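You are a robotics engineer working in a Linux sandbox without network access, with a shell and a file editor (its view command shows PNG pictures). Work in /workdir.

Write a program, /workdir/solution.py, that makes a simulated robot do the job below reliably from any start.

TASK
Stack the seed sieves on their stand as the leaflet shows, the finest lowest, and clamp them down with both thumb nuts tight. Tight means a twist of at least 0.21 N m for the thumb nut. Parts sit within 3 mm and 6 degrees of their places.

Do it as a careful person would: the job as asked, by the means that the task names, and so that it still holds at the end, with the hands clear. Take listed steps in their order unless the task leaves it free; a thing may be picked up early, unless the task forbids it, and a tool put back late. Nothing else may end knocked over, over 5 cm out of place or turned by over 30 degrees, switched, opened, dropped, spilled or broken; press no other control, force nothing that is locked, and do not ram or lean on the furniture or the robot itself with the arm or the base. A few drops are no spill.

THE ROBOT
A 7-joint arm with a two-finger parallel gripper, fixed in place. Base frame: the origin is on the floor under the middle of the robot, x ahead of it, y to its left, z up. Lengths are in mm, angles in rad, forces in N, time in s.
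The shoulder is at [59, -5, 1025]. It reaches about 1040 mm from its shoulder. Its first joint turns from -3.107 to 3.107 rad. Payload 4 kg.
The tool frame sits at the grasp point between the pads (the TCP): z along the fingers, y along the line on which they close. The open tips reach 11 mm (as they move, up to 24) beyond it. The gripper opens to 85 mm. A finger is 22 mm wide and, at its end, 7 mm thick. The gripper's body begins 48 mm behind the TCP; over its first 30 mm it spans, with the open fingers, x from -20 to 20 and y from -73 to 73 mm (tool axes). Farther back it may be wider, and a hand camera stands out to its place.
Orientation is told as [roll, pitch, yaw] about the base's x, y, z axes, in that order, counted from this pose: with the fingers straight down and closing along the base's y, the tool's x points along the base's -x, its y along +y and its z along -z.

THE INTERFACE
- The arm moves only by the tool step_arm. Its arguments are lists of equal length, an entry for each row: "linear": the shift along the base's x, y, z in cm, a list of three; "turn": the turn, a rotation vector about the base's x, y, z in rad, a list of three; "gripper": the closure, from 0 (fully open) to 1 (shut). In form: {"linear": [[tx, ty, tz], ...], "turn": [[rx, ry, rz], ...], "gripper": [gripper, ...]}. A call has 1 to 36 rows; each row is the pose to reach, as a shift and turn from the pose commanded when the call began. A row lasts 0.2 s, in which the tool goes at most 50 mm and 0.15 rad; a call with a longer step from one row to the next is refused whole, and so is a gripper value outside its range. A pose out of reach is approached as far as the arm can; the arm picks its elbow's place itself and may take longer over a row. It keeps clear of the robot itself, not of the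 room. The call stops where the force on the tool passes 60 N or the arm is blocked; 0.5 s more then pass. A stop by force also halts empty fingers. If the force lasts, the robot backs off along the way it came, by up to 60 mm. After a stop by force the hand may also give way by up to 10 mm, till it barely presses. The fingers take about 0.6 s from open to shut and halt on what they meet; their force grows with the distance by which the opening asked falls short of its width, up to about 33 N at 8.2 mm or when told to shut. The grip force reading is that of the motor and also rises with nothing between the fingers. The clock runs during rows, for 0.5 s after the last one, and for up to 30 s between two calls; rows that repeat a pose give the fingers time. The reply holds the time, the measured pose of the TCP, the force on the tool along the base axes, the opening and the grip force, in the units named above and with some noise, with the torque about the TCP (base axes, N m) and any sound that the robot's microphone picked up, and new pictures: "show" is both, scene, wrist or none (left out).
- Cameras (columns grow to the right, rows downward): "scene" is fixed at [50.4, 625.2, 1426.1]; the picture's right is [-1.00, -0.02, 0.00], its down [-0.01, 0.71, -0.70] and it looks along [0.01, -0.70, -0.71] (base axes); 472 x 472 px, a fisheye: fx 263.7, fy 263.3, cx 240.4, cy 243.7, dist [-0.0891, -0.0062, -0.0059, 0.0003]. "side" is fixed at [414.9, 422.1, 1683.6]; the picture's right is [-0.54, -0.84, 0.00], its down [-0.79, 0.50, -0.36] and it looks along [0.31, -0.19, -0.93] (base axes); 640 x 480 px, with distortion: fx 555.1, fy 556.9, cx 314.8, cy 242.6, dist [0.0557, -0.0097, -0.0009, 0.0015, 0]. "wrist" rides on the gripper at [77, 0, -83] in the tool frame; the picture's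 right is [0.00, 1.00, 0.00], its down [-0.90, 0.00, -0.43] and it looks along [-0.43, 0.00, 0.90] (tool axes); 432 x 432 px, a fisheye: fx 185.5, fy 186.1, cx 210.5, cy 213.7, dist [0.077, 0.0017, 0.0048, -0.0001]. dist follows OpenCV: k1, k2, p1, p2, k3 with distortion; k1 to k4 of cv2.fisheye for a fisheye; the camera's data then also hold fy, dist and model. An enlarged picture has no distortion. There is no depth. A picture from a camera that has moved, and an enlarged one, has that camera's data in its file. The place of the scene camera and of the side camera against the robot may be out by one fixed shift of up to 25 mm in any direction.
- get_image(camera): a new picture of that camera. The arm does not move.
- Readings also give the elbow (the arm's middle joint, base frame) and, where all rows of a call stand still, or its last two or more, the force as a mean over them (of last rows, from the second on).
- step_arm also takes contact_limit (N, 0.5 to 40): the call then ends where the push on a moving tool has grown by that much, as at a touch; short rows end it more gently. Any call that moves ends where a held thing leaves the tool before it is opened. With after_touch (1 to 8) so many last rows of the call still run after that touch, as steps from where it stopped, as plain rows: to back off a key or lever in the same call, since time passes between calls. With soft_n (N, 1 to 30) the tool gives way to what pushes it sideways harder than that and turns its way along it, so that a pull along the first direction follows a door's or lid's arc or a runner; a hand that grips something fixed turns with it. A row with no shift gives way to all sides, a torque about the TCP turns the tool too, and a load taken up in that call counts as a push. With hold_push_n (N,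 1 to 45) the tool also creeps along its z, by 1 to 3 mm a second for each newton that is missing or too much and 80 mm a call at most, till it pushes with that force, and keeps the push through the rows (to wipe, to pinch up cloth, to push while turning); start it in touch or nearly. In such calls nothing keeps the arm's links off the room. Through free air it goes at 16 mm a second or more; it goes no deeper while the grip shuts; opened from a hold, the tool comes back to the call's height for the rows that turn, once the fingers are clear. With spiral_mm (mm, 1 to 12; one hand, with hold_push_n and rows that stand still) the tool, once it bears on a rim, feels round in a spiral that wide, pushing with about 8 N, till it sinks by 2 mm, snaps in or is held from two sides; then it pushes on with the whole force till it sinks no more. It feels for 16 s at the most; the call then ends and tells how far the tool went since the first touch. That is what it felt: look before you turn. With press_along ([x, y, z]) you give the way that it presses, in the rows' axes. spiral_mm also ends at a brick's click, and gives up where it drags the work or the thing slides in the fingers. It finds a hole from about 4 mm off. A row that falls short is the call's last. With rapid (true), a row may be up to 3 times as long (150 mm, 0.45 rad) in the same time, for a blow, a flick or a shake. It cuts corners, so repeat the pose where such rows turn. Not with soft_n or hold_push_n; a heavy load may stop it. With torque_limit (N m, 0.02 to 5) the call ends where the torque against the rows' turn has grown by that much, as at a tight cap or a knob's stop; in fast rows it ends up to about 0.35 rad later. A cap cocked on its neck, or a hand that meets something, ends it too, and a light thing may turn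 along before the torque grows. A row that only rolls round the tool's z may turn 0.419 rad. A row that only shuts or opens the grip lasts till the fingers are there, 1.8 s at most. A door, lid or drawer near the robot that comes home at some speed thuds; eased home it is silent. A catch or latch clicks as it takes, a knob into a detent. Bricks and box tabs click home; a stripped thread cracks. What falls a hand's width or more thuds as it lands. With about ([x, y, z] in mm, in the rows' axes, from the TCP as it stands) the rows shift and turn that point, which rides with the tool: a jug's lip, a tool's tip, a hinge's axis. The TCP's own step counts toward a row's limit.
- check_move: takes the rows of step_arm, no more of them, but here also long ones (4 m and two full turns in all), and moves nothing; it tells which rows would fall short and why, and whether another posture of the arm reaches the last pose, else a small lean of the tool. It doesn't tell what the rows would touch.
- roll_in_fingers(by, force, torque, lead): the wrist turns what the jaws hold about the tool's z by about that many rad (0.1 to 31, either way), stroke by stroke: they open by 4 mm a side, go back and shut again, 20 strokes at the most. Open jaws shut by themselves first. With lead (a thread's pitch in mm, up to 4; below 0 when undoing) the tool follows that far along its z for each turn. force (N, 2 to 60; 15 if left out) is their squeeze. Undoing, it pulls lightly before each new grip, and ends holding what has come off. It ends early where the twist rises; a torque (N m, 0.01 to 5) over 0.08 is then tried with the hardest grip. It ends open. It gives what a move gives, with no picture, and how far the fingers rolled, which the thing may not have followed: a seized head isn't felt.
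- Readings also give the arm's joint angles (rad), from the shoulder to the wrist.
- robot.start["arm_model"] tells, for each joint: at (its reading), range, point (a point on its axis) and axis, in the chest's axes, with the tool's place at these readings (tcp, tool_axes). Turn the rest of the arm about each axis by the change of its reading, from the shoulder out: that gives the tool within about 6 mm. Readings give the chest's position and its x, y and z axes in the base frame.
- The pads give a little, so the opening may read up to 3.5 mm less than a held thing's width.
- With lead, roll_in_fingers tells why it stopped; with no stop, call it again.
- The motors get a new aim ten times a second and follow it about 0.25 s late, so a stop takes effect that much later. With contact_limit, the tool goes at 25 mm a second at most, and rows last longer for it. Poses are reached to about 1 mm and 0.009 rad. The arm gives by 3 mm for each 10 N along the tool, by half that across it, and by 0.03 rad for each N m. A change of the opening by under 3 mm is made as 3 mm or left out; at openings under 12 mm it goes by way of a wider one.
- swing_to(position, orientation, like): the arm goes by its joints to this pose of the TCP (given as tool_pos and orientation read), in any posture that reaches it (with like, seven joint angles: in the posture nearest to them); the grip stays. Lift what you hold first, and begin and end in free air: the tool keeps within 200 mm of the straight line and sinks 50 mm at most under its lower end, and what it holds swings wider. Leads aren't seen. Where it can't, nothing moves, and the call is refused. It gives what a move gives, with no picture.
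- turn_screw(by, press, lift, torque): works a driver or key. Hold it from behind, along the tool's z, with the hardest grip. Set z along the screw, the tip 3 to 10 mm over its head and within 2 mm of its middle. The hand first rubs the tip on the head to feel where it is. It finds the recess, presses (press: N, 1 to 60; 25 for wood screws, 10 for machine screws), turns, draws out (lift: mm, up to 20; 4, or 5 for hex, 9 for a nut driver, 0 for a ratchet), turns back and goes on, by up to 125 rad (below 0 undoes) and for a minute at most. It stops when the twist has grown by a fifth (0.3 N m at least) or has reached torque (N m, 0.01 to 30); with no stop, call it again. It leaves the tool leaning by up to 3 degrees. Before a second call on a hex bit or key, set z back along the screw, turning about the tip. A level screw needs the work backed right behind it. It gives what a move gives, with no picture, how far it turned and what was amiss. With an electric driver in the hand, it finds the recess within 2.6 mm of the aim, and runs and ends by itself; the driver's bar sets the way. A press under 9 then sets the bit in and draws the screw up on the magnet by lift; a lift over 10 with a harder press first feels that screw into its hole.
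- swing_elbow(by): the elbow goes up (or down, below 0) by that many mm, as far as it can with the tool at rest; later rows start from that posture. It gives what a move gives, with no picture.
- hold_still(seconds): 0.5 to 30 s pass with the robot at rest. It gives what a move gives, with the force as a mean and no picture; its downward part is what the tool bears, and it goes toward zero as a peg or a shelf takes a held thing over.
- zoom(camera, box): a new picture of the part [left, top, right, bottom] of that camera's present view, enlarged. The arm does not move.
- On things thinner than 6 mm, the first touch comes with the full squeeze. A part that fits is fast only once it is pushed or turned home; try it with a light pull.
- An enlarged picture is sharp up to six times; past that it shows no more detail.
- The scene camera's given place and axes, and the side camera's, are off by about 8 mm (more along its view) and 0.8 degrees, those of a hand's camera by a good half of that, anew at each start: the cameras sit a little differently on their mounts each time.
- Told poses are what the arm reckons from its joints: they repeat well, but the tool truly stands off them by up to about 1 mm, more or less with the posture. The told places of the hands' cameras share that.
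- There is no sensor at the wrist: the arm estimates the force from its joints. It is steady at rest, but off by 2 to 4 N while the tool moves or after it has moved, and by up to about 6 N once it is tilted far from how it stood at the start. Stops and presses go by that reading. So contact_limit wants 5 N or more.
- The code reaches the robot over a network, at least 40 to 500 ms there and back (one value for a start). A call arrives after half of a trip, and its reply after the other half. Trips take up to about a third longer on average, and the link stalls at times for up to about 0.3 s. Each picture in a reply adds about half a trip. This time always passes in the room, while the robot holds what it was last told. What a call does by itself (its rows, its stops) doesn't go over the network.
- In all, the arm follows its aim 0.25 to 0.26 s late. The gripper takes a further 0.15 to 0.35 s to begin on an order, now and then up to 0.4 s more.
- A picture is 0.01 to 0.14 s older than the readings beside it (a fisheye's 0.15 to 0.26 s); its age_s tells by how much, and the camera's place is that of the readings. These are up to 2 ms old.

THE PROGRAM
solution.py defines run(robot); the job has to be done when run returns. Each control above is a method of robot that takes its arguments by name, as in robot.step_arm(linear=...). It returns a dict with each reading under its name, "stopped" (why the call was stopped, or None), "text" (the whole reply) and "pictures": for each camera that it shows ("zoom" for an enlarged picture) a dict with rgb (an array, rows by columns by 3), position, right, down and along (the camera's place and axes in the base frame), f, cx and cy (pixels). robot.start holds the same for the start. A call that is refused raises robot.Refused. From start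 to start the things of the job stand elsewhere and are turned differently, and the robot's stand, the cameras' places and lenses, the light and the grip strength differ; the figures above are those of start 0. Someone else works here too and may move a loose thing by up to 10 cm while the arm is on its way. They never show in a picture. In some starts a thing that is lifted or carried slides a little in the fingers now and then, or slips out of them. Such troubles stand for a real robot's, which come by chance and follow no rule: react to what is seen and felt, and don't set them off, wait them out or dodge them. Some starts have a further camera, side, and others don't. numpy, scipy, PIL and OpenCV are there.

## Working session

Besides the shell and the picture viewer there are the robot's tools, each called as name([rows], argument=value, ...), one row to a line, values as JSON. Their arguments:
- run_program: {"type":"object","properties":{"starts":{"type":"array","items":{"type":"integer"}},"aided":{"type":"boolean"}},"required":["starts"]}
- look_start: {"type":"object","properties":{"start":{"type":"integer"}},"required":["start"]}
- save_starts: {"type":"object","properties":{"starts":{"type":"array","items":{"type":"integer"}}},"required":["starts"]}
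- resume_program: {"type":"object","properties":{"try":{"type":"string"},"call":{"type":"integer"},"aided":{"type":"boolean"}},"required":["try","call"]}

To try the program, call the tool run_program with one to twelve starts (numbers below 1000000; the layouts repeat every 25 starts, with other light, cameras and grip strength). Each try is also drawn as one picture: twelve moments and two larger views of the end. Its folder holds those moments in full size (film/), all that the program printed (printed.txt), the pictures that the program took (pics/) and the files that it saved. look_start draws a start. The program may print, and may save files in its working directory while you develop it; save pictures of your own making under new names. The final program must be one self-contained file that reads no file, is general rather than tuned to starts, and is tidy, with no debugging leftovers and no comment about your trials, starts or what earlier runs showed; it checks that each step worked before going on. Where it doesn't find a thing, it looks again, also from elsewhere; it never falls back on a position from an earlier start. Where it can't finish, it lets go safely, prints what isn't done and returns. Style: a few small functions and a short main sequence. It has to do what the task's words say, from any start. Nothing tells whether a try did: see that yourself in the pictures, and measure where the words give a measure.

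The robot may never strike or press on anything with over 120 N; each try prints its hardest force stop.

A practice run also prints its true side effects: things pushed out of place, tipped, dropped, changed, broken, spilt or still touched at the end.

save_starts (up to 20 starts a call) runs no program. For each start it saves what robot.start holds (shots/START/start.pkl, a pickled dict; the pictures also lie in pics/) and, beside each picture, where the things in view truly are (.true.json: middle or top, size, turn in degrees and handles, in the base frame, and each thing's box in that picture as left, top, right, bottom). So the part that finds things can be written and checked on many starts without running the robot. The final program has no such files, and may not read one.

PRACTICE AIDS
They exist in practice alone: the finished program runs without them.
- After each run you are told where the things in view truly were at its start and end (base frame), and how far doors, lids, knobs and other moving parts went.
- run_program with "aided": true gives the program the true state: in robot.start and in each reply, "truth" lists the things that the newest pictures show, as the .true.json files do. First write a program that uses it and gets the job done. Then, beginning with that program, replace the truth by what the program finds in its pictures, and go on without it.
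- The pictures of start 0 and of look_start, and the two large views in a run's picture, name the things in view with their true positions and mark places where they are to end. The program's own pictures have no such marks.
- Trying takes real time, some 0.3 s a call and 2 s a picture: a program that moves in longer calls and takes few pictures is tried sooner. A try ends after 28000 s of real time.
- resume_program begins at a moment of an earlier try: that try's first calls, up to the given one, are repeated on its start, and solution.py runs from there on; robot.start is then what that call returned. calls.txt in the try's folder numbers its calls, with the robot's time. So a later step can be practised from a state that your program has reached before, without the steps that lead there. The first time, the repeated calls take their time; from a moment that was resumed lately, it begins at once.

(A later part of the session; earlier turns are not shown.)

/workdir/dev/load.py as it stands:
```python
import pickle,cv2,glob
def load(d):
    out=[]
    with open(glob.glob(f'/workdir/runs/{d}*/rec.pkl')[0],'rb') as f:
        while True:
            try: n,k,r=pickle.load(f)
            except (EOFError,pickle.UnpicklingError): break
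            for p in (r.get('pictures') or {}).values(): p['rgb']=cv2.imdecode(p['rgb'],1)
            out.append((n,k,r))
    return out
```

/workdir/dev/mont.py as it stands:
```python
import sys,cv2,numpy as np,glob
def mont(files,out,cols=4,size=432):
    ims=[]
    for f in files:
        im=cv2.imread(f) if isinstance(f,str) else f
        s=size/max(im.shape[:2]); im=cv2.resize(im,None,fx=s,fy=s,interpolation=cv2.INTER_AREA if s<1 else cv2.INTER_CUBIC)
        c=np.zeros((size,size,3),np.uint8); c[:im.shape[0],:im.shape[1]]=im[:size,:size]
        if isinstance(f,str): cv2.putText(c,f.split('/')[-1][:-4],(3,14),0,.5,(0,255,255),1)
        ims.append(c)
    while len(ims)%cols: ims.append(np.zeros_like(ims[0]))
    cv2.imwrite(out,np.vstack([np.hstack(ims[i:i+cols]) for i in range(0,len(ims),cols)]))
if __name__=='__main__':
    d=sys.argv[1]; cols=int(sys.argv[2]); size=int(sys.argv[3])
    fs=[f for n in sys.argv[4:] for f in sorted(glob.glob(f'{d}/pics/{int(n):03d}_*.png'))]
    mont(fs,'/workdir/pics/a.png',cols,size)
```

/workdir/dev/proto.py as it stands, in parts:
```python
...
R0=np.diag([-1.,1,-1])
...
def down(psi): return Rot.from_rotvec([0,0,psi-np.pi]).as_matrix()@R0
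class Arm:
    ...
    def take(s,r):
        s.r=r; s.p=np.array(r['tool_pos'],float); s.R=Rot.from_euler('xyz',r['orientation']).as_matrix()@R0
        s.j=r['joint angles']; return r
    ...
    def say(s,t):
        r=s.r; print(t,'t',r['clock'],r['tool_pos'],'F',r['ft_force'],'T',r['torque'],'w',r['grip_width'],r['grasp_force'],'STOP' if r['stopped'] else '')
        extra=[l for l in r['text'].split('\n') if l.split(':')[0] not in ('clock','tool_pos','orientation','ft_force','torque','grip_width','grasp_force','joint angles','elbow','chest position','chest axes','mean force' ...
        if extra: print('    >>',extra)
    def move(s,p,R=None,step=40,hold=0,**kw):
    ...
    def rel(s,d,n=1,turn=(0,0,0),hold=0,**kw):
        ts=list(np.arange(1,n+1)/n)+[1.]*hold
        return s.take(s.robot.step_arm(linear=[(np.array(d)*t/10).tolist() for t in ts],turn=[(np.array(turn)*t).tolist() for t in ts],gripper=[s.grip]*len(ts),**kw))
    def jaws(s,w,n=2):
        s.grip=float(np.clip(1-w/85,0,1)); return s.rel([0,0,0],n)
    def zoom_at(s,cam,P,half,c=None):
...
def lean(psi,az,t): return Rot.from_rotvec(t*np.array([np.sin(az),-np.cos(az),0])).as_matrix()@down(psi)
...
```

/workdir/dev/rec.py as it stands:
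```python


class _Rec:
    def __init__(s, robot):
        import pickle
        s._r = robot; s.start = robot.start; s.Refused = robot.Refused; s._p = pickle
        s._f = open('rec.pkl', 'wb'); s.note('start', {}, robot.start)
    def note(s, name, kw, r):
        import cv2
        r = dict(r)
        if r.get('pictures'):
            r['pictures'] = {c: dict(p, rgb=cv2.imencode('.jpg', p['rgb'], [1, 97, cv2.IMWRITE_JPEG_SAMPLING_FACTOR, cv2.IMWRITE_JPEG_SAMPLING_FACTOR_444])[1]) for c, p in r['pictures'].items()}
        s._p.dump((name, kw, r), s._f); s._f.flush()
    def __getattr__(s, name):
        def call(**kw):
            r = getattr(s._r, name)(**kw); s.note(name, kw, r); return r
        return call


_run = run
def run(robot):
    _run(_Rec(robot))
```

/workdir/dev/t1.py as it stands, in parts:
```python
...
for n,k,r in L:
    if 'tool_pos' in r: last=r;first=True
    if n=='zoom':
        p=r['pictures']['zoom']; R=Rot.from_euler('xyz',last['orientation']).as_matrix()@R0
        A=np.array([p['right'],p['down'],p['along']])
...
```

run_program(starts=[9], aided=true)

```text
start 9: the program ran to its end; ended at 254 s after 167 calls; force stops 0; side effects: none; picture: runs/008_start9/film.png
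truly, at the start (base frame, mm): sieve stand middle [573.0, 109.0, 842.0], turned 165.0 degrees; catch pan middle [499.0, 225.0, 764.0], turned -91.0 degrees; blue sieve middle [547.0, -162.0, 764.0], turned 131.0 degrees; green sieve middle [458.0, 308.0, 764.0], turned -38.0 degrees; yellow sieve middle [504.0, -74.0, 764.0], turned -176.0 degrees; red sieve middle [644.0, 263.0, 764.0], turned -165.0 degrees; sieve lid middle [601.0, -46.0, 761.0], turned -91.0 degrees; clamp bar middle [683.0, 88.0, 765.0], turned -91.0 degrees; thumb nut middle [432.0, 177.0, 757.0], turned -143.0 degrees; thumb nut middle [663.0, -76.0, 757.0], turned 165.0 degrees; sieve board middle [583.0, 89.0, 750.0], turned -91.0 degrees
truly, at the end (base frame, mm): sieve stand middle [566.0, 99.0, 842.0], turned 174.0 degrees; catch pan middle [566.0, 98.0, 780.0], turned -81.0 degrees; blue sieve middle [566.0, 97.0, 804.0], turned 140.0 degrees; green sieve middle [565.0, 97.0, 828.0], turned -29.0 degrees; yellow sieve middle [564.0, 97.0, 852.0], turned -167.0 degrees; red sieve middle [564.0, 97.0, 876.0], turned -155.0 degrees; sieve lid middle [564.0, 96.0, 897.0], turned -83.0 degrees; clamp bar middle [748.0, 183.0, 755.0], turned 157.0 degrees; thumb nut middle [611.0, 61.0, 773.0], turned 58.0 degrees; thumb nut middle [518.0, 126.0, 773.0], turned -6.0 degrees; sieve board middle [583.0, 89.0, 750.0], turned -91.0 degrees; sieve leaflet middle [924.0, 29.0, 873.0], turned -87.0 degrees
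7] T [0.26, 0.05, 0.04] w 57.4 44.6 STOP
  TRUTH [('sieve stand', [573.0, 109.0, 842.0], 165.0, 0), ('yellow sieve', [573.0, 109.0, 852.0], -176.0, 0)]
shut red sieve t 124.3 [644.6, 261.9, 777.3] F [0.1, 0.6, 1.5] T [-0.17, -0.19, -0.04] w 58.0 44.9 
touch 0.5 t 133.2 [573.7, 109.1, 889.5] F [0.6, 0.0, 2.8] T [0.06, 0.08, 0.22] w 58.0 44.0 STOP
  TRUTH [('sieve stand', [573.0, 109.0, 842.0], 165.0, 0), ('red sieve', [573.0, 108.0, 876.0], -165.0, 0)]
shut sieve lid t 145.8 [600.6, -45.7, 784.4] F [1.5, -0.6, 0.7] T [0.21, 0.1, 0.17] w 25.7 45.1 
touch -0.9 t 155.9 [572.8, 109.6, 920.1] F [0.9, 0.4, 1.8] T [0.14, -0.06, 0.26] w 25.7 44.7 STOP
  TRUTH [('sieve stand', [573.0, 109.0, 842.0], 165.0, 0), ('sieve lid', [573.0, 109.0, 897.0], -90.0, 0)]
shut bar t 168.8 [680.9, 87.8, 774.7] F [9.3, 0.7, 4.0] T [0.0, 0.87, -0.06] w 23.6 44.7 
touch t 177.4 [573.3, 109.1, 949.5] F [0.6, 0.4, 1.5] T [0.1, 0.2, 0.15] w 23.6 44.7 STOP
open t 179.1 [573.3, 109.1, 949.4] F [0.9, 0.5, 0.3] T [0.14, 0.02, 0.13] w 39.7 0.0 
  TRUTH [('sieve stand', [553.0, 107.0, 842.0], 159.0, 0), ('clamp bar', [748.0, 183.0, 755.0], 157.0, 174)]
shut thumb nut t 187.7 [431.6, 176.8, 775.3] F [1.5, 1.3, 1.2] T [0.03, -0.03, -0.03] w 27.6 45.2 
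above t 195.9 [627.5, 94.4, 964.9] F [0.6, 0.4, 1.0] T [0.2, 0.05, -0.1] w 27.6 45.2 
touch t 199.7 [627.4, 94.6, 949.3] F [1.9, 1.0, 1.1] T [0.11, 0.33, -0.03] w 27.6 44.8 
roll t 220.5 [623.9, 90.3, 949.8] F [1.7, 0.3, 1.9] T [0.05, 0.31, -0.03] w 7.1 44.9 STOP
    >> ['heard: thud', 'fingers rolled: 2.967', 'strokes: 2', 'stopped: the grip shut on nothing']
  TRUTH [('sieve stand', [566.0, 99.0, 842.0], 174.0, 0), ('thumb nut', [611.0, 61.0, 773.0], 58.0, 0), ('thumb nut', [662.0, -76.0, 757.0], 165.0, 0)]
shut nut2 t 232.1 [662.9, -76.1, 775.2] F [1.9, 1.3, 2.1] T [0.03, 0.24, -0.06] w 27.3 44.3 
above t 237.7 [518.8, 123.8, 965.3] F [2.7, 1.0, 0.8] T [0.15, 0.17, 0.05] w 27.3 44.8 
touch t 240.8 [518.9, 124.1, 957.9] F [1.5, 0.8, 2.1] T [0.09, 0.3, 0.2] w 27.3 44.7 STOP
roll t 249.8 [517.5, 124.2, 957.0] F [2.8, 0.9, 0.7] T [0.14, 0.39, 0.01] w 41.2 0.0 
    >> ['heard: thud', 'fingers rolled: 3.002', 'strokes: 2']
roll t 252.5 [517.4, 123.7, 956.9] F [2.4, 1.2, 1.1] T [0.09, 0.12, 0.05] w 0.0 25.0 STOP
    >> ['fingers rolled: 0.0', 'strokes: 0', 'stopped: the jaws are shut, and hold nothing']
  TRUTH [('sieve stand', [566.0, 99.0, 842.0], 174.0, 0), ('thumb nut', [611.0, 61.0, 773.0], 58.0, 0), ('thumb nut', [518.0, 126.0, 773.0], -6.0, 0)]
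```

```bash
cd /workdir; cut -c1-220 runs/008*/printed.txt | head -24
```

```text
shut catch pan t 14.2 [498.7, 224.6, 777.7] F [1.8, -0.1, 1.7] T [0.19, 0.11, 0.11] w 57.7 44.6 
touch 0.7 t 26.6 [572.6, 108.9, 793.7] F [0.9, -0.1, 0.8] T [0.19, 0.15, 0.08] w 57.7 44.6 STOP
  TRUTH [('sieve stand', [573.0, 109.0, 842.0], 165.0, 0), ('catch pan', [574.0, 109.0, 780.0], -91.0, 0)]
shut blue sieve t 41.6 [546.5, -161.9, 776.3] F [0.8, 0.2, 1.0] T [0.35, -0.06, 0.14] w 57.7 44.1 
touch -0.5 t 54.5 [573.6, 109.4, 816.5] F [1.8, -0.3, 1.7] T [0.2, 0.18, 0.05] w 57.7 44.4 STOP
  TRUTH [('sieve stand', [573.0, 109.0, 842.0], 165.0, 0), ('blue sieve', [574.0, 109.0, 804.0], 131.0, 0)]
shut green sieve t 69.4 [457.6, 308.1, 777.8] F [2.5, 1.0, 2.5] T [0.03, 0.23, -0.08] w 58.0 45.0 
touch 0.6 t 80.5 [572.8, 109.1, 841.6] F [1.4, 0.3, 1.7] T [0.12, 0.17, 0.06] w 57.7 44.8 STOP
  TRUTH [('sieve stand', [573.0, 109.0, 842.0], 165.0, 0), ('green sieve', [573.0, 109.0, 828.0], -38.0, 0)]
shut yellow sieve t 96.0 [503.9, -74.3, 777.0] F [1.6, 0.3, 0.9] T [0.16, 0.05, 0.13] w 57.4 44.5 
touch 0.3 t 109.6 [573.5, 109.6, 865.3] F [1.2, 0.4, 1.7] T [0.26, 0.05, 0.04] w 57.4 44.6 STOP
  TRUTH [('sieve stand', [573.0, 109.0, 842.0], 165.0, 0), ('yellow sieve', [573.0, 109.0, 852.0], -176.0, 0)]
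shut red sieve t 124.3 [644.6, 261.9, 777.3] F [0.1, 0.6, 1.5] T [-0.17, -0.19, -0.04] w 58.0 44.9 
touch 0.5 t 133.2 [573.7, 109.1, 889.5] F [0.6, 0.0, 2.8] T [0.06, 0.08, 0.22] w 58.0 44.0 STOP
  TRUTH [('sieve stand', [573.0, 109.0, 842.0], 165.0, 0), ('red sieve', [573.0, 108.0, 876.0], -165.0, 0)]
shut sieve lid t 145.8 [600.6, -45.7, 784.4] F [1.5, -0.6, 0.7] T [0.21, 0.1, 0.17] w 25.7 45.1 
touch -0.9 t 155.9 [572.8, 109.6, 920.1] F [0.9, 0.4, 1.8] T [0.14, -0.06, 0.26] w 25.7 44.7 STOP
  TRUTH [('sieve stand', [573.0, 109.0, 842.0], 165.0, 0), ('sieve lid', [573.0, 109.0, 897.0], -90.0, 0)]
shut bar t 168.8 [680.9, 87.8, 774.7] F [9.3, 0.7, 4.0] T [0.0, 0.87, -0.06] w 23.6 44.7 
touch t 177.4 [573.3, 109.1, 949.5] F [0.6, 0.4, 1.5] T [0.1, 0.2, 0.15] w 23.6 44.7 STOP
open t 179.1 [573.3, 109.1, 949.4] F [0.9, 0.5, 0.3] T [0.14, 0.02, 0.13] w 39.7 0.0 
  TRUTH [('sieve stand', [553.0, 107.0, 842.0], 159.0, 0), ('clamp bar', [748.0, 183.0, 755.0], 157.0, 174)]
shut thumb nut t 187.7 [431.6, 176.8, 775.3] F [1.5, 1.3, 1.2] T [0.03, -0.03, -0.03] w 27.6 45.2 
above t 195.9 [627.5, 94.4, 964.9] F [0.6, 0.4, 1.0] T [0.2, 0.05, -0.1] w 27.6 45.2 
```

```bash
cd /workdir; grep -n get_image runs/008*/calls.txt | tr '\n' ';'; cat dev/proto.py > solution.py; cat >> solution.py <<'E'
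def show(a,name):
    r=a.robot.get_image(camera='wrist')
    print('  TRUTH',[(t['name'],t['centre'],t['yaw'],t['tilt']) for t in r['truth'] if name in t['name'] or 'stand' in t['name']])
    return r
def fine(a,p,R):
    for k in range(3):
        a.move(p,R,hold=1)
        if np.linalg.norm(a.p-p)<.5: break
def run(robot):
    a=Arm.__new__(Arm); a.robot=robot; a.grip=.5; a.take(robot.hold_still(seconds=.5))
    robot.start=dict(pictures={c:robot.get_image(camera=c)['pictures'][c] for c in ('wrist','scene')})
    S=np.array([573,109,842.]); ya=np.radians(-15); u=np.array([np.cos(ya),np.sin(ya),0])
    P=np.array([683.5,88+40,765]); psi=np.radians(-91)
    a.jaws(40)
    a.move([P[0],P[1],980],down(psi))
    a.move([P[0],P[1],850],down(psi),show='wrist'); a.zoom_at('wrist',P,90)
    a.move([P[0],P[1],P[2]+16],down(psi),step=15,contact_limit=5); a.say('down')
    a.jaws(0); a.say('shut bar')
    a.rel([0,0,60],3,show='wrist'); a.zoom_at('wrist',a.p+a.R@[30,0,10],70); a.zoom_at('scene',a.p,80)
    a.move([P[0],P[1],990],down(psi))
    Q=S-40*u
    a.move([Q[0],Q[1],990],down(ya))
    fine(a,np.array([Q[0],Q[1],934+22+4]),down(ya)); a.zoom_at('wrist',a.p+a.R@[96,0,10],25);a.zoom_at('wrist',a.p+a.R@[-16,0,10],25); a.zoom_at('scene',a.p,80)
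    a.rel([0,0,-40],20,contact_limit=6); a.say('touch'); a.zoom_at('scene',a.p,80)
    a.jaws(40); a.say('open')
    a.move([S[0],S[1],990],down(ya),step=10,show='wrist'); a.zoom_at('scene',[S[0],S[1],920],80)
    show(a,'bar')
    for P,sg in (([432,177,757],1),([663,-76,757],-1)):
        psi=0
        a.jaws(50)
        a.move([P[0],P[1],980],down(psi))
        a.move([P[0],P[1],830],down(psi)); a.zoom_at('wrist',P,30)
        fine(a,np.array([P[0],P[1],775]),down(psi))
        a.jaws(0); a.say('shut ')
        a.move([P[0],P[1],990],down(psi))
        Q=S+56*sg*u
        a.move([Q[0],Q[1],990],down(psi))
        fine(a,np.array([Q[0],Q[1],934+26+5]),down(psi)); a.zoom_at('wrist',a.p+[0,0,-20],30); a.say('above')
        a.rel([0,0,-16],16,contact_limit=6); a.say('touch'); a.zoom_at('scene',a.p,45)
        for k in range(5):
            a.take(robot.roll_in_fingers(by=20 if k else 3,force=15,torque=.3,lead=1.25)); a.say('roll')
            a.zoom_at('scene',a.p,45)
            if a.r['stopped']: break
        a.grip=1-a.r['grip_width']/85
        a.rel([0,0,40],4)
        show(a,'nut')
E
cat dev/rec.py >> solution.py
```

```text
6:6 10.1 s get_image;8:8 10.9 s get_image;20:20 32.6 s get_image;24:24 37.5 s get_image;26:26 38.4 s get_image;38:38 60.2 s get_image;42:42 64.7 s get_image;44:44 65.6 s get_image;55:55 85.5 s get_image;59:59 90.6 s get_image;61:61 91.6 s get_image;73:73 114.4 s get_image;77:77 120.2 s get_image;79:79 121.1 s get_image;89:89 137.5 s get_image;93:93 141.7 s get_image;95:95 142.5 s get_image;107:107 159.3 s get_image;128:128 180.8 s get_image;146:146 222.5 s get_image;167:167 254.0 s get_image;
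```

resume_program(try="runs/008_start9", call=107, aided=true)

```text
start 9: the program ran to its end; ended at 598 s after 74 calls; force stops 0; side effects: none; picture: runs/009_start9/film.png
truly, at the start (base frame, mm): sieve stand middle [573.0, 109.0, 842.0], turned 165.0 degrees; catch pan middle [499.0, 225.0, 764.0], turned -91.0 degrees; blue sieve middle [547.0, -162.0, 764.0], turned 131.0 degrees; green sieve middle [458.0, 308.0, 764.0], turned -38.0 degrees; yellow sieve middle [504.0, -74.0, 764.0], turned -176.0 degrees; red sieve middle [644.0, 263.0, 764.0], turned -165.0 degrees; sieve lid middle [601.0, -46.0, 761.0], turned -91.0 degrees; clamp bar middle [683.0, 88.0, 765.0], turned -91.0 degrees; thumb nut middle [432.0, 177.0, 757.0], turned -143.0 degrees; thumb nut middle [663.0, -76.0, 757.0], turned 165.0 degrees; sieve board middle [583.0, 89.0, 750.0], turned -91.0 degrees
truly, at the end (base frame, mm): sieve stand middle [573.0, 109.0, 842.0], turned 165.0 degrees; catch pan middle [574.0, 109.0, 780.0], turned -91.0 degrees; blue sieve middle [574.0, 109.0, 804.0], turned 130.0 degrees; green sieve middle [573.0, 109.0, 828.0], turned -38.0 degrees; yellow sieve middle [573.0, 109.0, 852.0], turned -176.0 degrees; red sieve middle [573.0, 108.0, 876.0], turned -165.0 degrees; sieve lid middle [573.0, 109.0, 897.0], turned -91.0 degrees; clamp bar middle [574.0, 108.0, 916.0], turned -15.0 degrees; thumb nut middle [627.0, 94.0, 930.0], turned -153.0 degrees; thumb nut middle [519.0, 124.0, 930.0], turned 156.0 degrees; sieve board middle [583.0, 89.0, 750.0], turned -91.0 degrees; sieve leaflet middle [924.0, 29.0, 873.0], turned -87.0 degrees
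84.3, 128.6, 787.2] F [0.8, 0.1, 0.6] T [0.27, -0.16, 0.1] w 40.3 0.2 STOP
shut bar t 171.8 [683.4, 128.0, 787.2] F [1.5, 0.1, 1.1] T [0.29, 0.03, 0.15] w 23.9 44.5 
touch t 182.7 [534.7, 119.6, 938.2] F [2.5, 0.7, 1.7] T [0.08, 0.27, 0.04] w 23.9 44.6 STOP
open t 184.2 [534.7, 119.6, 938.2] F [2.2, 1.0, 1.2] T [0.03, 0.19, 0.05] w 40.0 0.1 
  TRUTH [('sieve stand', [573.0, 109.0, 842.0], 165.0, 0), ('clamp bar', [574.0, 109.0, 916.0], -15.0, 0)]
shut  t 194.0 [432.2, 177.3, 775.0] F [1.9, 0.2, 0.6] T [0.13, 0.05, -0.02] w 27.6 44.9 
above t 202.0 [626.7, 94.9, 965.2] F [1.9, -0.4, 0.2] T [0.32, 0.21, 0.24] w 27.6 44.1 
touch t 205.6 [627.1, 94.3, 955.4] F [2.0, 0.2, 1.6] T [0.2, 0.22, 0.14] w 27.6 44.4 STOP
roll t 223.2 [627.1, 93.9, 955.1] F [1.3, 1.2, 0.6] T [-0.2, 0.17, 0.08] w 41.5 0.0 
    >> ['fingers rolled: 3.002', 'strokes: 3']
roll t 284.9 [627.0, 94.6, 952.5] F [1.6, 0.2, 1.0] T [0.21, 0.34, 0.0] w 41.2 0.0 
    >> ['fingers rolled: 14.486', 'strokes: 6']
roll t 357.1 [627.4, 94.6, 950.4] F [1.7, 0.8, 2.0] T [-0.02, 0.12, 0.04] w 41.2 0.1 
    >> ['fingers rolled: 15.882', 'strokes: 6']
roll t 394.7 [627.3, 94.4, 950.1] F [0.7, 0.2, 1.3] T [0.12, 0.15, -0.07] w 41.2 0.0 STOP
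    >> ['fingers rolled: 4.276', 'strokes: 4', 'stopped: the twist at the wrist rose to the torque asked for']
  TRUTH [('sieve stand', [573.0, 109.0, 842.0], 165.0, 0), ('thumb nut', [627.0, 94.0, 930.0], -153.0, 0), ('thumb nut', [663.0, -76.0, 757.0], 165.0, 0)]
shut  t 403.8 [663.1, -76.1, 775.0] F [2.3, 0.5, 1.9] T [0.22, 0.14, 0.15] w 27.3 44.4 
above t 410.3 [519.5, 123.4, 965.2] F [1.0, 1.2, 1.5] T [-0.03, 0.03, 0.08] w 27.3 44.9 
touch t 414.0 [519.1, 124.5, 955.7] F [2.1, 1.0, 1.7] T [0.03, 0.15, 0.19] w 26.7 44.4 STOP
roll t 423.0 [518.7, 124.6, 954.9] F [1.5, 0.6, 2.0] T [0.16, 0.19, 0.05] w 41.2 0.0 
    >> ['fingers rolled: 3.002', 'strokes: 2']
roll t 483.5 [518.8, 124.8, 953.2] F [2.0, -0.9, 0.5] T [0.23, 0.17, 0.02] w 41.2 0.1 
    >> ['fingers rolled: 12.915', 'strokes: 5']
roll t 543.1 [518.6, 124.6, 950.6] F [1.2, 1.0, 0.7] T [-0.18, 0.05, 0.08] w 41.2 0.0 
    >> ['fingers rolled: 12.566', 'strokes: 5']
roll t 596.9 [518.9, 124.0, 950.1] F [2.4, 1.1, 1.4] T [0.03, 0.33, 0.06] w 41.2 0.0 STOP
    >> ['fingers rolled: 8.762', 'strokes: 5', 'stopped: the twist at the wrist rose to the torque asked for']
  TRUTH [('sieve stand', [573.0, 109.0, 842.0], 165.0, 0), ('thumb nut', [627.0, 94.0, 930.0], -153.0, 0), ('thumb nut', [519.0, 124.0, 930.0], 156.0, 0)]
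```

```bash
cd /workdir; cut -c1-260 runs/009*/printed.txt | head -14
```

```text
down t 170.3 [684.3, 128.6, 787.2] F [0.8, 0.1, 0.6] T [0.27, -0.16, 0.1] w 40.3 0.2 STOP
shut bar t 171.8 [683.4, 128.0, 787.2] F [1.5, 0.1, 1.1] T [0.29, 0.03, 0.15] w 23.9 44.5 
touch t 182.7 [534.7, 119.6, 938.2] F [2.5, 0.7, 1.7] T [0.08, 0.27, 0.04] w 23.9 44.6 STOP
open t 184.2 [534.7, 119.6, 938.2] F [2.2, 1.0, 1.2] T [0.03, 0.19, 0.05] w 40.0 0.1 
  TRUTH [('sieve stand', [573.0, 109.0, 842.0], 165.0, 0), ('clamp bar', [574.0, 109.0, 916.0], -15.0, 0)]
shut  t 194.0 [432.2, 177.3, 775.0] F [1.9, 0.2, 0.6] T [0.13, 0.05, -0.02] w 27.6 44.9 
above t 202.0 [626.7, 94.9, 965.2] F [1.9, -0.4, 0.2] T [0.32, 0.21, 0.24] w 27.6 44.1 
touch t 205.6 [627.1, 94.3, 955.4] F [2.0, 0.2, 1.6] T [0.2, 0.22, 0.14] w 27.6 44.4 STOP
roll t 223.2 [627.1, 93.9, 955.1] F [1.3, 1.2, 0.6] T [-0.2, 0.17, 0.08] w 41.5 0.0 
    >> ['fingers rolled: 3.002', 'strokes: 3']
roll t 284.9 [627.0, 94.6, 952.5] F [1.6, 0.2, 1.0] T [0.21, 0.34, 0.0] w 41.2 0.0 
    >> ['fingers rolled: 14.486', 'strokes: 6']
roll t 357.1 [627.4, 94.6, 950.4] F [1.7, 0.8, 2.0] T [-0.02, 0.12, 0.04] w 41.2 0.1 
    >> ['fingers rolled: 15.882', 'strokes: 6']
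```

```bash
cd /workdir; grep -n -B3 roll runs/009*/calls.txt | head -5; cat dev/proto.py > solution.py; cat >> solution.py <<'E'
def fine(a,p,R):
    for k in range(3):
        a.move(p,R,hold=1)
        if np.linalg.norm(a.p-p)<.5: break
def nutz(a,Q):
    r=a.robot.get_image(camera='wrist')
    t=min([t for t in r['truth'] if 'nut' in t['name']],key=lambda t:np.linalg.norm(t['centre']-Q)); s=[t for t in r['truth'] if 'stand' in t['name']][0]
    return t['centre'],t['yaw'],t['tilt'],s['centre'],s['yaw']
def swing(a,Q,ang,step,**kw):
    n=int(np.ceil(abs(ang)/step)); ts=np.arange(1,n+1)/n; d=a.p-Q
    lin=[((Rot.from_rotvec([0,0,ang*t]).apply(d)-d)/10).tolist() for t in ts]
    if abs(ang)>3: lin=[[0,0,0]]*n
    a.take(a.robot.step_arm(linear=lin,turn=[[0,0,ang*t] for t in ts],gripper=[a.grip]*n,**kw))
def brief(a): r=a.r; return (r['clock'],r['ft_force'],r['torque'][2],round(float(a.psi),3),r['grip_width'],(r['stopped'] or '')[:60],r.get('heard',''))
def run(robot):
    a=Arm.__new__(Arm); a.robot=robot; a.grip=1; a.take(robot.hold_still(seconds=.5))
    S=np.array([573,109,0.]); ya=np.radians(-15); u=np.array([np.cos(ya),np.sin(ya),0])
    Q=S+56*u+[0,0,937]
    a.jaws(40); print(nutz(a,Q))
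    for k in range(26):
        R=lean(.9,.9,.35); p=Q-R[:,2]*15-[0,0,min(7,k*.35)]
        a.move(p,R,hold=1)
        a.jaws(0); t0=brief(a)
        swing(a,Q,-1.8,.14,torque_limit=.3); print(k,t0[1:3],brief(a))
        stop=a.r['stopped']
        if stop:
            for j in range(14):
                swing(a,Q,-.06,.03); print('   more',brief(a))
                if a.r.get('heard'): break
        a.jaws(40)
        if k%3==0 or stop: print(brief(a)[1:3],nutz(a,Q))
        if stop: break
    for k in range(3):
        fine(a,Q+[0,0,13],down(0))
        a.take(robot.roll_in_fingers(by=3,force=15,torque=[.6,1,2][k],lead=1.25)); a.say('roll'); print(nutz(a,Q))
E
```

```text
145-145 202.1 s zoom
146-146 205.6 s step_arm
147-147 205.7 s zoom
148:148 223.2 s roll_in_fingers
149-149 223.2 s zoom
```

resume_program(try="runs/009_start9", call=147, aided=true)

```text
start 9: the program ran to its end; ended at 416 s after 111 calls; force stops 0; side effects: none; picture: runs/010_start9/film.png
truly, at the start (base frame, mm): sieve stand middle [573.0, 109.0, 842.0], turned 165.0 degrees; catch pan middle [499.0, 225.0, 764.0], turned -91.0 degrees; blue sieve middle [547.0, -162.0, 764.0], turned 131.0 degrees; green sieve middle [458.0, 308.0, 764.0], turned -38.0 degrees; yellow sieve middle [504.0, -74.0, 764.0], turned -176.0 degrees; red sieve middle [644.0, 263.0, 764.0], turned -165.0 degrees; sieve lid middle [601.0, -46.0, 761.0], turned -91.0 degrees; clamp bar middle [683.0, 88.0, 765.0], turned -91.0 degrees; thumb nut middle [432.0, 177.0, 757.0], turned -143.0 degrees; thumb nut middle [663.0, -76.0, 757.0], turned 165.0 degrees; sieve board middle [583.0, 89.0, 750.0], turned -91.0 degrees
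truly, at the end (base frame, mm): sieve stand middle [562.0, 85.0, 842.0], turned 147.0 degrees; catch pan middle [563.0, 85.0, 780.0], turned -108.0 degrees; blue sieve middle [563.0, 84.0, 804.0], turned 113.0 degrees; green sieve middle [564.0, 84.0, 828.0], turned -55.0 degrees; yellow sieve middle [564.0, 84.0, 852.0], turned 167.0 degrees; red sieve middle [564.0, 83.0, 876.0], turned 178.0 degrees; sieve lid middle [565.0, 83.0, 897.0], turned -109.0 degrees; clamp bar middle [562.0, 85.0, 916.0], turned -33.0 degrees; thumb nut middle [609.0, 55.0, 932.0], turned -36.0 degrees; thumb nut middle [661.0, -75.0, 757.0], turned 165.0 degrees; sieve board middle [581.0, 90.0, 750.0], turned -91.0 degrees; sieve leaflet middle [924.0, 29.0, 873.0], turned -87.0 degrees; clear tube middle [676.0, -325.0, 806.0], turned -90.0 degrees
 '', '')
11 ([2.0, 0.4, 3.8], 0.15) (318.9, [5.4, -0.1, 2.7], 0.0, -0.897, 27.6, '', '')
12 ([4.4, -1.5, 4.9], 0.05) (328.5, [8.1, -3.5, 5.2], 0.01, -0.897, 27.3, '', '')
([2.0, -0.2, 2.1], -0.02) ([627.0, 93.0, 933.0], -40.0, 0, [573.0, 109.0, 842.0], 164.0)
13 ([6.6, -3.0, 3.5], -0.06) (339.7, [10.8, -4.9, 5.6], -0.17, -0.903, 27.9, '', '')
14 ([8.6, -5.1, 8.6], 0.15) (349.8, [11.0, -6.9, 10.6], 0.1, -0.898, 27.3, '', '')
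15 ([10.7, -2.9, 9.5], 0.13) (361.1, [10.7, -4.2, 13.4], 0.12, -0.901, 26.7, '', '')
([1.8, 0.3, 2.8], 0.02) ([627.0, 94.0, 932.0], 24.0, 0, [573.0, 109.0, 842.0], 165.0)
16 ([10.4, -1.1, 13.3], 0.1) (371.8, [9.5, -2.7, 16.5], 0.28, -0.903, 26.7, '', '')
17 ([11.4, -1.7, 4.9], 0.22) (381.9, [8.3, 0.3, 0.2], 0.08, -0.24, 0.0, 'stopped in row 9: the held thing left the tool; the commande', '')
   more (382.8, [7.0, -1.0, 1.1], 0.12, -0.302, 0.0, '', '')
   more (383.8, [8.9, -0.6, 2.3], 0.15, -0.362, 0.0, '', '')
   more (384.7, [9.7, -1.5, 3.0], 0.01, -0.419, 0.0, '', '')
   more (385.7, [9.5, -1.9, 2.2], 0.11, -0.482, 0.0, '', '')
   more (386.7, [8.7, -2.3, 1.5], -0.13, -0.545, 0.0, '', '')
   more (387.7, [9.2, -2.3, 3.6], -0.07, -0.599, 0.0, '', '')
   more (388.6, [9.6, -2.4, 3.0], 0.04, -0.66, 0.0, '', '')
   more (389.6, [9.3, -2.7, 3.4], 0.1, -0.723, 0.0, '', '')
   more (390.6, [9.8, -2.9, 4.6], 0.0, -0.784, 0.0, '', '')
   more (391.5, [9.2, -1.8, 3.3], 0.02, -0.843, 0.0, '', '')
   more (392.8, [9.7, -3.3, 3.9], 0.05, -0.903, 0.0, '', '')
   more (393.7, [10.3, -3.2, 4.6], 0.09, -0.967, 0.0, '', '')
   more (394.8, [10.4, -2.5, 5.1], 0.05, -1.027, 0.0, '', '')
   more (395.7, [9.8, -3.4, 4.8], 0.09, -1.086, 0.0, '', '')
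([12.5, 0.0, 8.6], 0.04) ([589.0, 82.0, 948.0], -37.0, 8, [551.0, 100.0, 851.0], 155.0)
roll t 404.8 [624.9, 96.9, 950.3] F [1.4, 0.8, 1.6] T [0.13, -0.01, 0.0] w 0.0 35.7 STOP
    >> ['fingers rolled: 0.0', 'strokes: 0', 'stopped: the jaws are shut, and hold nothing']
([610.0, 55.0, 932.0], -32.0, 0, [562.0, 85.0, 842.0], 147.0)
roll t 410.5 [627.2, 94.2, 950.3] F [2.4, -0.1, 1.6] T [0.46, 0.19, 0.18] w 0.0 36.0 STOP
    >> ['fingers rolled: 0.0', 'strokes: 0', 'stopped: the jaws are shut, and hold nothing']
([609.0, 55.0, 932.0], -34.0, 0, [562.0, 85.0, 842.0], 147.0)
roll t 416.3 [626.9, 93.6, 949.2] F [2.1, 0.1, 1.3] T [0.19, 0.07, -0.09] w 0.0 35.9 STOP
    >> ['fingers rolled: 0.0', 'strokes: 0', 'stopped: the jaws are shut, and hold nothing']
([609.0, 55.0, 932.0], -36.0, 0, [562.0, 85.0, 842.0], 147.0)
```

```bash
cd /workdir; cut -c1-200 runs/010*/printed.txt | head -34
```

```text
([627.0, 94.0, 938.0], -142.0, 0, [573.0, 109.0, 842.0], 165.0)
0 ([4.3, 0.0, 0.5], 0.04) (215.5, [4.7, -0.2, 1.5], 0.07, -0.896, 27.3, '', '')
([2.3, 0.2, 2.3], 0.0) ([627.0, 94.0, 937.0], 115.0, 0, [573.0, 109.0, 842.0], 165.0)
1 ([-0.1, 2.4, 1.3], 0.22) (224.8, [-0.4, 0.4, 2.1], -0.12, -0.903, 27.6, '', '')
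2 ([0.2, 1.0, 1.3], 0.09) (234.1, [1.8, 0.9, 1.5], 0.04, -0.898, 27.3, '', '')
3 ([-0.2, 3.1, 2.0], 0.09) (243.3, [2.7, 1.1, 1.7], -0.04, -0.901, 27.6, '', '')
([2.2, 0.2, 1.4], -0.05) ([627.0, 94.0, 936.0], 164.0, 0, [573.0, 109.0, 842.0], 165.0)
4 ([2.5, 0.7, 0.0], 0.32) (252.4, [2.5, -1.2, 2.7], -0.08, -0.898, 27.6, '', '')
5 ([-0.2, 0.0, 0.7], 0.15) (261.9, [-0.6, 0.4, 2.0], -0.18, -0.903, 27.3, '', '')
6 ([1.6, 0.5, 2.5], 0.11) (271.1, [3.3, -1.8, 2.4], 0.05, -0.897, 27.6, '', '')
([1.5, 0.5, 1.6], -0.06) ([627.0, 94.0, 935.0], -144.0, 0, [573.0, 109.0, 842.0], 165.0)
7 ([0.4, 1.0, 1.7], 0.08) (281.5, [1.6, 1.6, 1.8], 0.09, -0.905, 26.7, '', '')
8 ([1.5, 0.3, 0.5], 0.18) (290.7, [2.7, -2.7, 2.1], 0.05, -0.898, 27.9, '', '')
9 ([0.1, 1.2, 1.3], 0.09) (300.1, [4.5, -0.2, 2.2], 0.11, -0.89, 27.3, '', '')
([1.7, -0.1, 2.3], 0.19) ([627.0, 94.0, 934.0], -94.0, 0, [573.0, 109.0, 842.0], 164.0)
10 ([2.6, 1.0, 3.5], 0.19) (309.4, [3.3, -1.0, 3.0], 0.03, -0.903, 27.6, '', '')
11 ([2.0, 0.4, 3.8], 0.15) (318.9, [5.4, -0.1, 2.7], 0.0, -0.897, 27.6, '', '')
12 ([4.4, -1.5, 4.9], 0.05) (328.5, [8.1, -3.5, 5.2], 0.01, -0.897, 27.3, '', '')
([2.0, -0.2, 2.1], -0.02) ([627.0, 93.0, 933.0], -40.0, 0, [573.0, 109.0, 842.0], 164.0)
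13 ([6.6, -3.0, 3.5], -0.06) (339.7, [10.8, -4.9, 5.6], -0.17, -0.903, 27.9, '', '')
14 ([8.6, -5.1, 8.6], 0.15) (349.8, [11.0, -6.9, 10.6], 0.1, -0.898, 27.3, '', '')
15 ([10.7, -2.9, 9.5], 0.13) (361.1, [10.7, -4.2, 13.4], 0.12, -0.901, 26.7, '', '')
([1.8, 0.3, 2.8], 0.02) ([627.0, 94.0, 932.0], 24.0, 0, [573.0, 109.0, 842.0], 165.0)
16 ([10.4, -1.1, 13.3], 0.1) (371.8, [9.5, -2.7, 16.5], 0.28, -0.903, 26.7, '', '')
17 ([11.4, -1.7, 4.9], 0.22) (381.9, [8.3, 0.3, 0.2], 0.08, -0.24, 0.0, 'stopped in row 9: the held thing left the tool; the commande', '')
   more (382.8, [7.0, -1.0, 1.1], 0.12, -0.302, 0.0, '', '')
   more (383.8, [8.9, -0.6, 2.3], 0.15, -0.362, 0.0, '', '')
   more (384.7, [9.7, -1.5, 3.0], 0.01, -0.419, 0.0, '', '')
   more (385.7, [9.5, -1.9, 2.2], 0.11, -0.482, 0.0, '', '')
   more (386.7, [8.7, -2.3, 1.5], -0.13, -0.545, 0.0, '', '')
   more (387.7, [9.2, -2.3, 3.6], -0.07, -0.599, 0.0, '', '')
   more (388.6, [9.6, -2.4, 3.0], 0.04, -0.66, 0.0, '', '')
   more (389.6, [9.3, -2.7, 3.4], 0.1, -0.723, 0.0, '', '')
   more (390.6, [9.8, -2.9, 4.6], 0.0, -0.784, 0.0, '', '')
```

```bash
cd /workdir; grep -n roll runs/009*/calls.txt | head -5; python3 - <<'E'
s=open('solution.py').read()
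s=s[:s.index('def run(robot)')]+'''def run(robot):
    a=Arm.__new__(Arm); a.robot=robot; a.grip=.5; a.take(robot.hold_still(seconds=.5))
    Q=np.array([627,94,930.])
    print(nutz(a,Q))
    for t in (.22,.3,.4,.5,.65,.8,1.,1.4,2):
        a.take(robot.roll_in_fingers(by=2,force=15,torque=t,lead=1.25)); a.say('roll %s'%t); print(nutz(a,Q))
        if 'crack' in a.r['text']: break
'''
open('solution.py','w').write(s)
E
```

```text
148:148 223.2 s roll_in_fingers
150:150 284.9 s roll_in_fingers
152:152 357.1 s roll_in_fingers
154:154 394.7 s roll_in_fingers
172:172 423.0 s roll_in_fingers
```

resume_program(try="runs/009_start9", call=155, aided=true)

```text
start 9: the program ran to its end; ended at 543 s after 20 calls; force stops 0; side effects: none; picture: runs/011_start9/film.png
truly, at the start (base frame, mm): sieve stand middle [573.0, 109.0, 842.0], turned 165.0 degrees; catch pan middle [499.0, 225.0, 764.0], turned -91.0 degrees; blue sieve middle [547.0, -162.0, 764.0], turned 131.0 degrees; green sieve middle [458.0, 308.0, 764.0], turned -38.0 degrees; yellow sieve middle [504.0, -74.0, 764.0], turned -176.0 degrees; red sieve middle [644.0, 263.0, 764.0], turned -165.0 degrees; sieve lid middle [601.0, -46.0, 761.0], turned -91.0 degrees; clamp bar middle [683.0, 88.0, 765.0], turned -91.0 degrees; thumb nut middle [432.0, 177.0, 757.0], turned -143.0 degrees; thumb nut middle [663.0, -76.0, 757.0], turned 165.0 degrees; sieve board middle [583.0, 89.0, 750.0], turned -91.0 degrees
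truly, at the end (base frame, mm): sieve stand middle [573.0, 109.0, 842.0], turned 164.0 degrees; catch pan middle [574.0, 109.0, 780.0], turned -91.0 degrees; blue sieve middle [574.0, 109.0, 804.0], turned 130.0 degrees; green sieve middle [573.0, 109.0, 828.0], turned -38.0 degrees; yellow sieve middle [573.0, 109.0, 852.0], turned -177.0 degrees; red sieve middle [573.0, 108.0, 876.0], turned -165.0 degrees; sieve lid middle [574.0, 109.0, 897.0], turned -91.0 degrees; clamp bar middle [574.0, 108.0, 916.0], turned -16.0 degrees; thumb nut middle [627.0, 94.0, 930.0], turned -157.0 degrees; thumb nut middle [663.0, -76.0, 757.0], turned 165.0 degrees; sieve board middle [583.0, 89.0, 750.0], turned -91.0 degrees; sieve leaflet middle [924.0, 29.0, 873.0], turned -87.0 degrees; clear tube middle [676.0, -325.0, 806.0], turned -90.0 degrees
([627.0, 94.0, 930.0], -153.0, 0, [573.0, 109.0, 842.0], 165.0)
roll 0.22 t 407.5 [627.3, 94.2, 950.0] F [2.2, 0.8, 1.6] T [0.16, 0.24, 0.3] w 41.2 0.1 STOP
    >> ['fingers rolled: 0.0', 'strokes: 2', 'stopped: the twist at the wrist rose to the torque asked for']
([627.0, 94.0, 930.0], -154.0, 0, [573.0, 109.0, 842.0], 165.0)
roll 0.3 t 419.7 [627.1, 94.3, 950.1] F [2.6, 0.4, 2.0] T [0.19, 0.2, 0.15] w 41.2 0.1 STOP
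    >> ['fingers rolled: 0.017', 'strokes: 2', 'stopped: the twist at the wrist rose to the torque asked for']
([627.0, 94.0, 930.0], -154.0, 0, [573.0, 109.0, 842.0], 165.0)
roll 0.4 t 431.2 [626.6, 94.7, 950.4] F [1.1, 0.6, 1.6] T [0.18, 0.07, 0.12] w 41.2 0.0 STOP
    >> ['fingers rolled: 0.017', 'strokes: 2', 'stopped: the twist at the wrist rose to the torque asked for']
([627.0, 94.0, 930.0], -154.0, 0, [573.0, 109.0, 842.0], 165.0)
roll 0.5 t 442.8 [626.4, 94.8, 950.5] F [1.5, 0.9, 1.0] T [0.04, 0.22, 0.2] w 41.5 0.1 STOP
    >> ['fingers rolled: 0.017', 'strokes: 2', 'stopped: the twist at the wrist rose to the torque asked for']
([627.0, 94.0, 930.0], -154.0, 0, [573.0, 109.0, 842.0], 165.0)
roll 0.65 t 452.0 [627.5, 94.4, 950.4] F [1.6, 1.2, 1.8] T [-0.07, 0.0, 0.22] w 41.2 0.2 
    >> ['fingers rolled: 2.007', 'strokes: 2']
([627.0, 94.0, 930.0], -155.0, 0, [573.0, 109.0, 842.0], 164.0)
roll 0.8 t 475.0 [627.9, 94.7, 950.3] F [1.3, 1.7, 0.7] T [-0.14, 0.21, 0.03] w 40.9 0.1 
    >> ['fingers rolled: 2.007', 'strokes: 3']
([627.0, 94.0, 930.0], -155.0, 0, [573.0, 109.0, 842.0], 164.0)
roll 1.0 t 498.4 [627.1, 95.1, 949.9] F [2.1, 1.1, 1.5] T [0.05, 0.16, 0.13] w 41.5 0.1 
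    >> ['fingers rolled: 2.007', 'strokes: 3']
([627.0, 94.0, 930.0], -156.0, 0, [573.0, 109.0, 842.0], 164.0)
roll 1.4 t 520.0 [626.6, 95.1, 949.6] F [0.7, -0.5, 1.3] T [0.39, -0.11, 0.02] w 41.5 0.1 
    >> ['fingers rolled: 2.007', 'strokes: 3']
([627.0, 94.0, 930.0], -156.0, 0, [573.0, 109.0, 842.0], 164.0)
roll 2 t 543.1 [627.0, 94.5, 950.4] F [1.5, -0.3, 1.1] T [0.2, 0.35, -0.04] w 41.2 0.1 
    >> ['fingers rolled: 2.007', 'strokes: 3']
([627.0, 94.0, 930.0], -157.0, 0, [573.0, 109.0, 842.0], 164.0)
```

```bash
cd /workdir; cat dev/proto.py > solution.py; cat >> solution.py <<'E'
def run(robot):
    a=Arm(robot); c=robot.start['pictures']['scene']; print(c['position'],c['along'])
    P=np.array([330,130,1150.])
    v=P-[0,0,-70]-c['position']; az=np.arctan2(v[1],v[0]); el=np.arctan2(-v[2],np.hypot(*v[:2])); print(v,az,el)
    a.move(P,down(az+np.pi/2))
    for w,d in ((85,np.pi/2),(28,np.pi/2),(28,0),(85,0),(58,0)):
        a.jaws(w); R=lean(az+d,az+np.pi,el)
        a.move(P,R,hold=2); a.say('v')
        a.zoom_at('scene',a.p-a.R[:,2]*85,135)
E
cat dev/rec.py >> solution.py
```

```text
(no output)
```

run_program(starts=[0], aided=true)

```text
start 0: the program ran to its end; ended at 24 s after 16 calls; force stops 0; side effects: none; picture: runs/012_start0/film.png
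truly, at the start (base frame, mm): sieve stand middle [679.0, 240.0, 842.0], turned -90.0 degrees; catch pan middle [622.0, 385.0, 764.0], turned -63.0 degrees; blue sieve middle [659.0, -15.0, 764.0], turned 154.0 degrees; green sieve middle [797.0, 446.0, 764.0], turned 29.0 degrees; yellow sieve middle [577.0, 231.0, 764.0], turned 178.0 degrees; red sieve middle [772.0, 361.0, 764.0], turned 96.0 degrees; sieve lid middle [709.0, 105.0, 761.0], turned -90.0 degrees; clamp bar middle [781.0, 15.0, 755.0], turned -82.0 degrees; thumb nut middle [519.0, 424.0, 749.0], turned -55.0 degrees; thumb nut middle [576.0, 134.0, 757.0], turned -136.0 degrees; sieve board middle [689.0, 240.0, 750.0], turned -90.0 degrees
truly, at the end (base frame, mm): sieve stand middle [679.0, 240.0, 842.0], turned -90.0 degrees; catch pan middle [622.0, 385.0, 764.0], turned -63.0 degrees; blue sieve middle [659.0, -15.0, 764.0], turned 154.0 degrees; green sieve middle [797.0, 446.0, 764.0], turned 29.0 degrees; yellow sieve middle [577.0, 231.0, 764.0], turned 178.0 degrees; red sieve middle [772.0, 361.0, 764.0], turned 96.0 degrees; sieve lid middle [709.0, 105.0, 761.0], turned -90.0 degrees; clamp bar middle [781.0, 15.0, 755.0], turned -82.0 degrees; thumb nut middle [519.0, 424.0, 749.0], turned -55.0 degrees; thumb nut middle [576.0, 134.0, 757.0], turned -136.0 degrees
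[  50.4  625.2 1426.1] [ 0.011  -0.6998 -0.7142]
[ 279.6 -495.2 -206.1] -1.056797610813668 0.34769359643851844
v t 7.3 [330.0, 129.8, 1149.8] F [-0.8, -0.3, 1.7] T [-0.03, -0.17, -0.04] w 85.2 0.1 
v t 10.8 [330.0, 129.8, 1149.8] F [-0.8, -0.2, 1.7] T [-0.04, -0.17, -0.04] w 28.1 0.1 
v t 16.3 [330.2, 129.8, 1149.5] F [-0.6, 2.2, -0.4] T [-0.34, -0.14, -0.09] w 28.1 0.1 
v t 19.9 [330.3, 130.6, 1150.6] F [-1.6, 1.4, -0.1] T [-0.25, -0.28, -0.17] w 85.2 0.0 
v t 23.3 [330.0, 129.6, 1149.7] F [1.0, 2.4, -0.3] T [-0.39, 0.07, -0.02] w 58.3 0.0
```

```bash
cd /workdir; cat > dev/t4.py <<'E'
import sys; sys.path.insert(0,'dev')
from load import *; from proto import *
from mont import mont
L=load('012'); ims=[]
for n,k,r in L:
    if 'tool_pos' in r: last=r
    if n=='zoom':
        p=r['pictures']['zoom']; R=Rot.from_euler('xyz',last['orientation']).as_matrix()@R0; t=np.array(last['tool_pos'])
        A=np.array([p['right'],p['down'],p['along']]); v=R.T@(t-p['position']); ax=1 if abs(v[0])>abs(v[1]) else 0
        s=2.2; u,z=np.meshgrid((np.arange(520)-260)/s,(np.arange(600)-510)/s)
        P=np.zeros(u.shape+(3,)); P[...,ax]=u; P[...,2]=z
        q=(P@R.T+t-p['position'])@A.T; uv=(q[...,:2]/q[...,2:]*p['f']+[p['cx'],p['cy']]).astype(np.float32)
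        im=cv2.remap(p['rgb'][...,::-1],uv[...,0],uv[...,1],cv2.INTER_CUBIC); im=(255*(im/255.)**.6).astype(np.uint8)
        for g in range(-100,101,20): cv2.line(im,(int(260+g*s),0),(int(260+g*s),600),(0,0,255) if g==0 else (0,200,0),1); cv2.putText(im,str(g),(int(260+g*s),595),0,.35,(0,255,255))
        for g in range(-220,41,20): cv2.line(im,(0,int(510+g*s)),(520,int(510+g*s)),(0,0,255) if g==0 else (0,200,0),1); cv2.putText(im,str(g),(0,int(510+g*s)),0,.35,(0,255,255))
        ims.append(im); print(v)
cv2.imwrite('pics/a.png',np.hstack([ims[i] for i in (0,2,3)]))
E
python3 dev/t4.py
```

```text
[  2.0829999  628.91153722  66.3697933 ]
[  2.0829999  628.91153722  66.3697933 ]
[628.90165809   2.52212812  68.50622837]
[628.11383607  -4.04699651  65.8031212 ]
[628.97466446   2.02037891  67.67030022]
```

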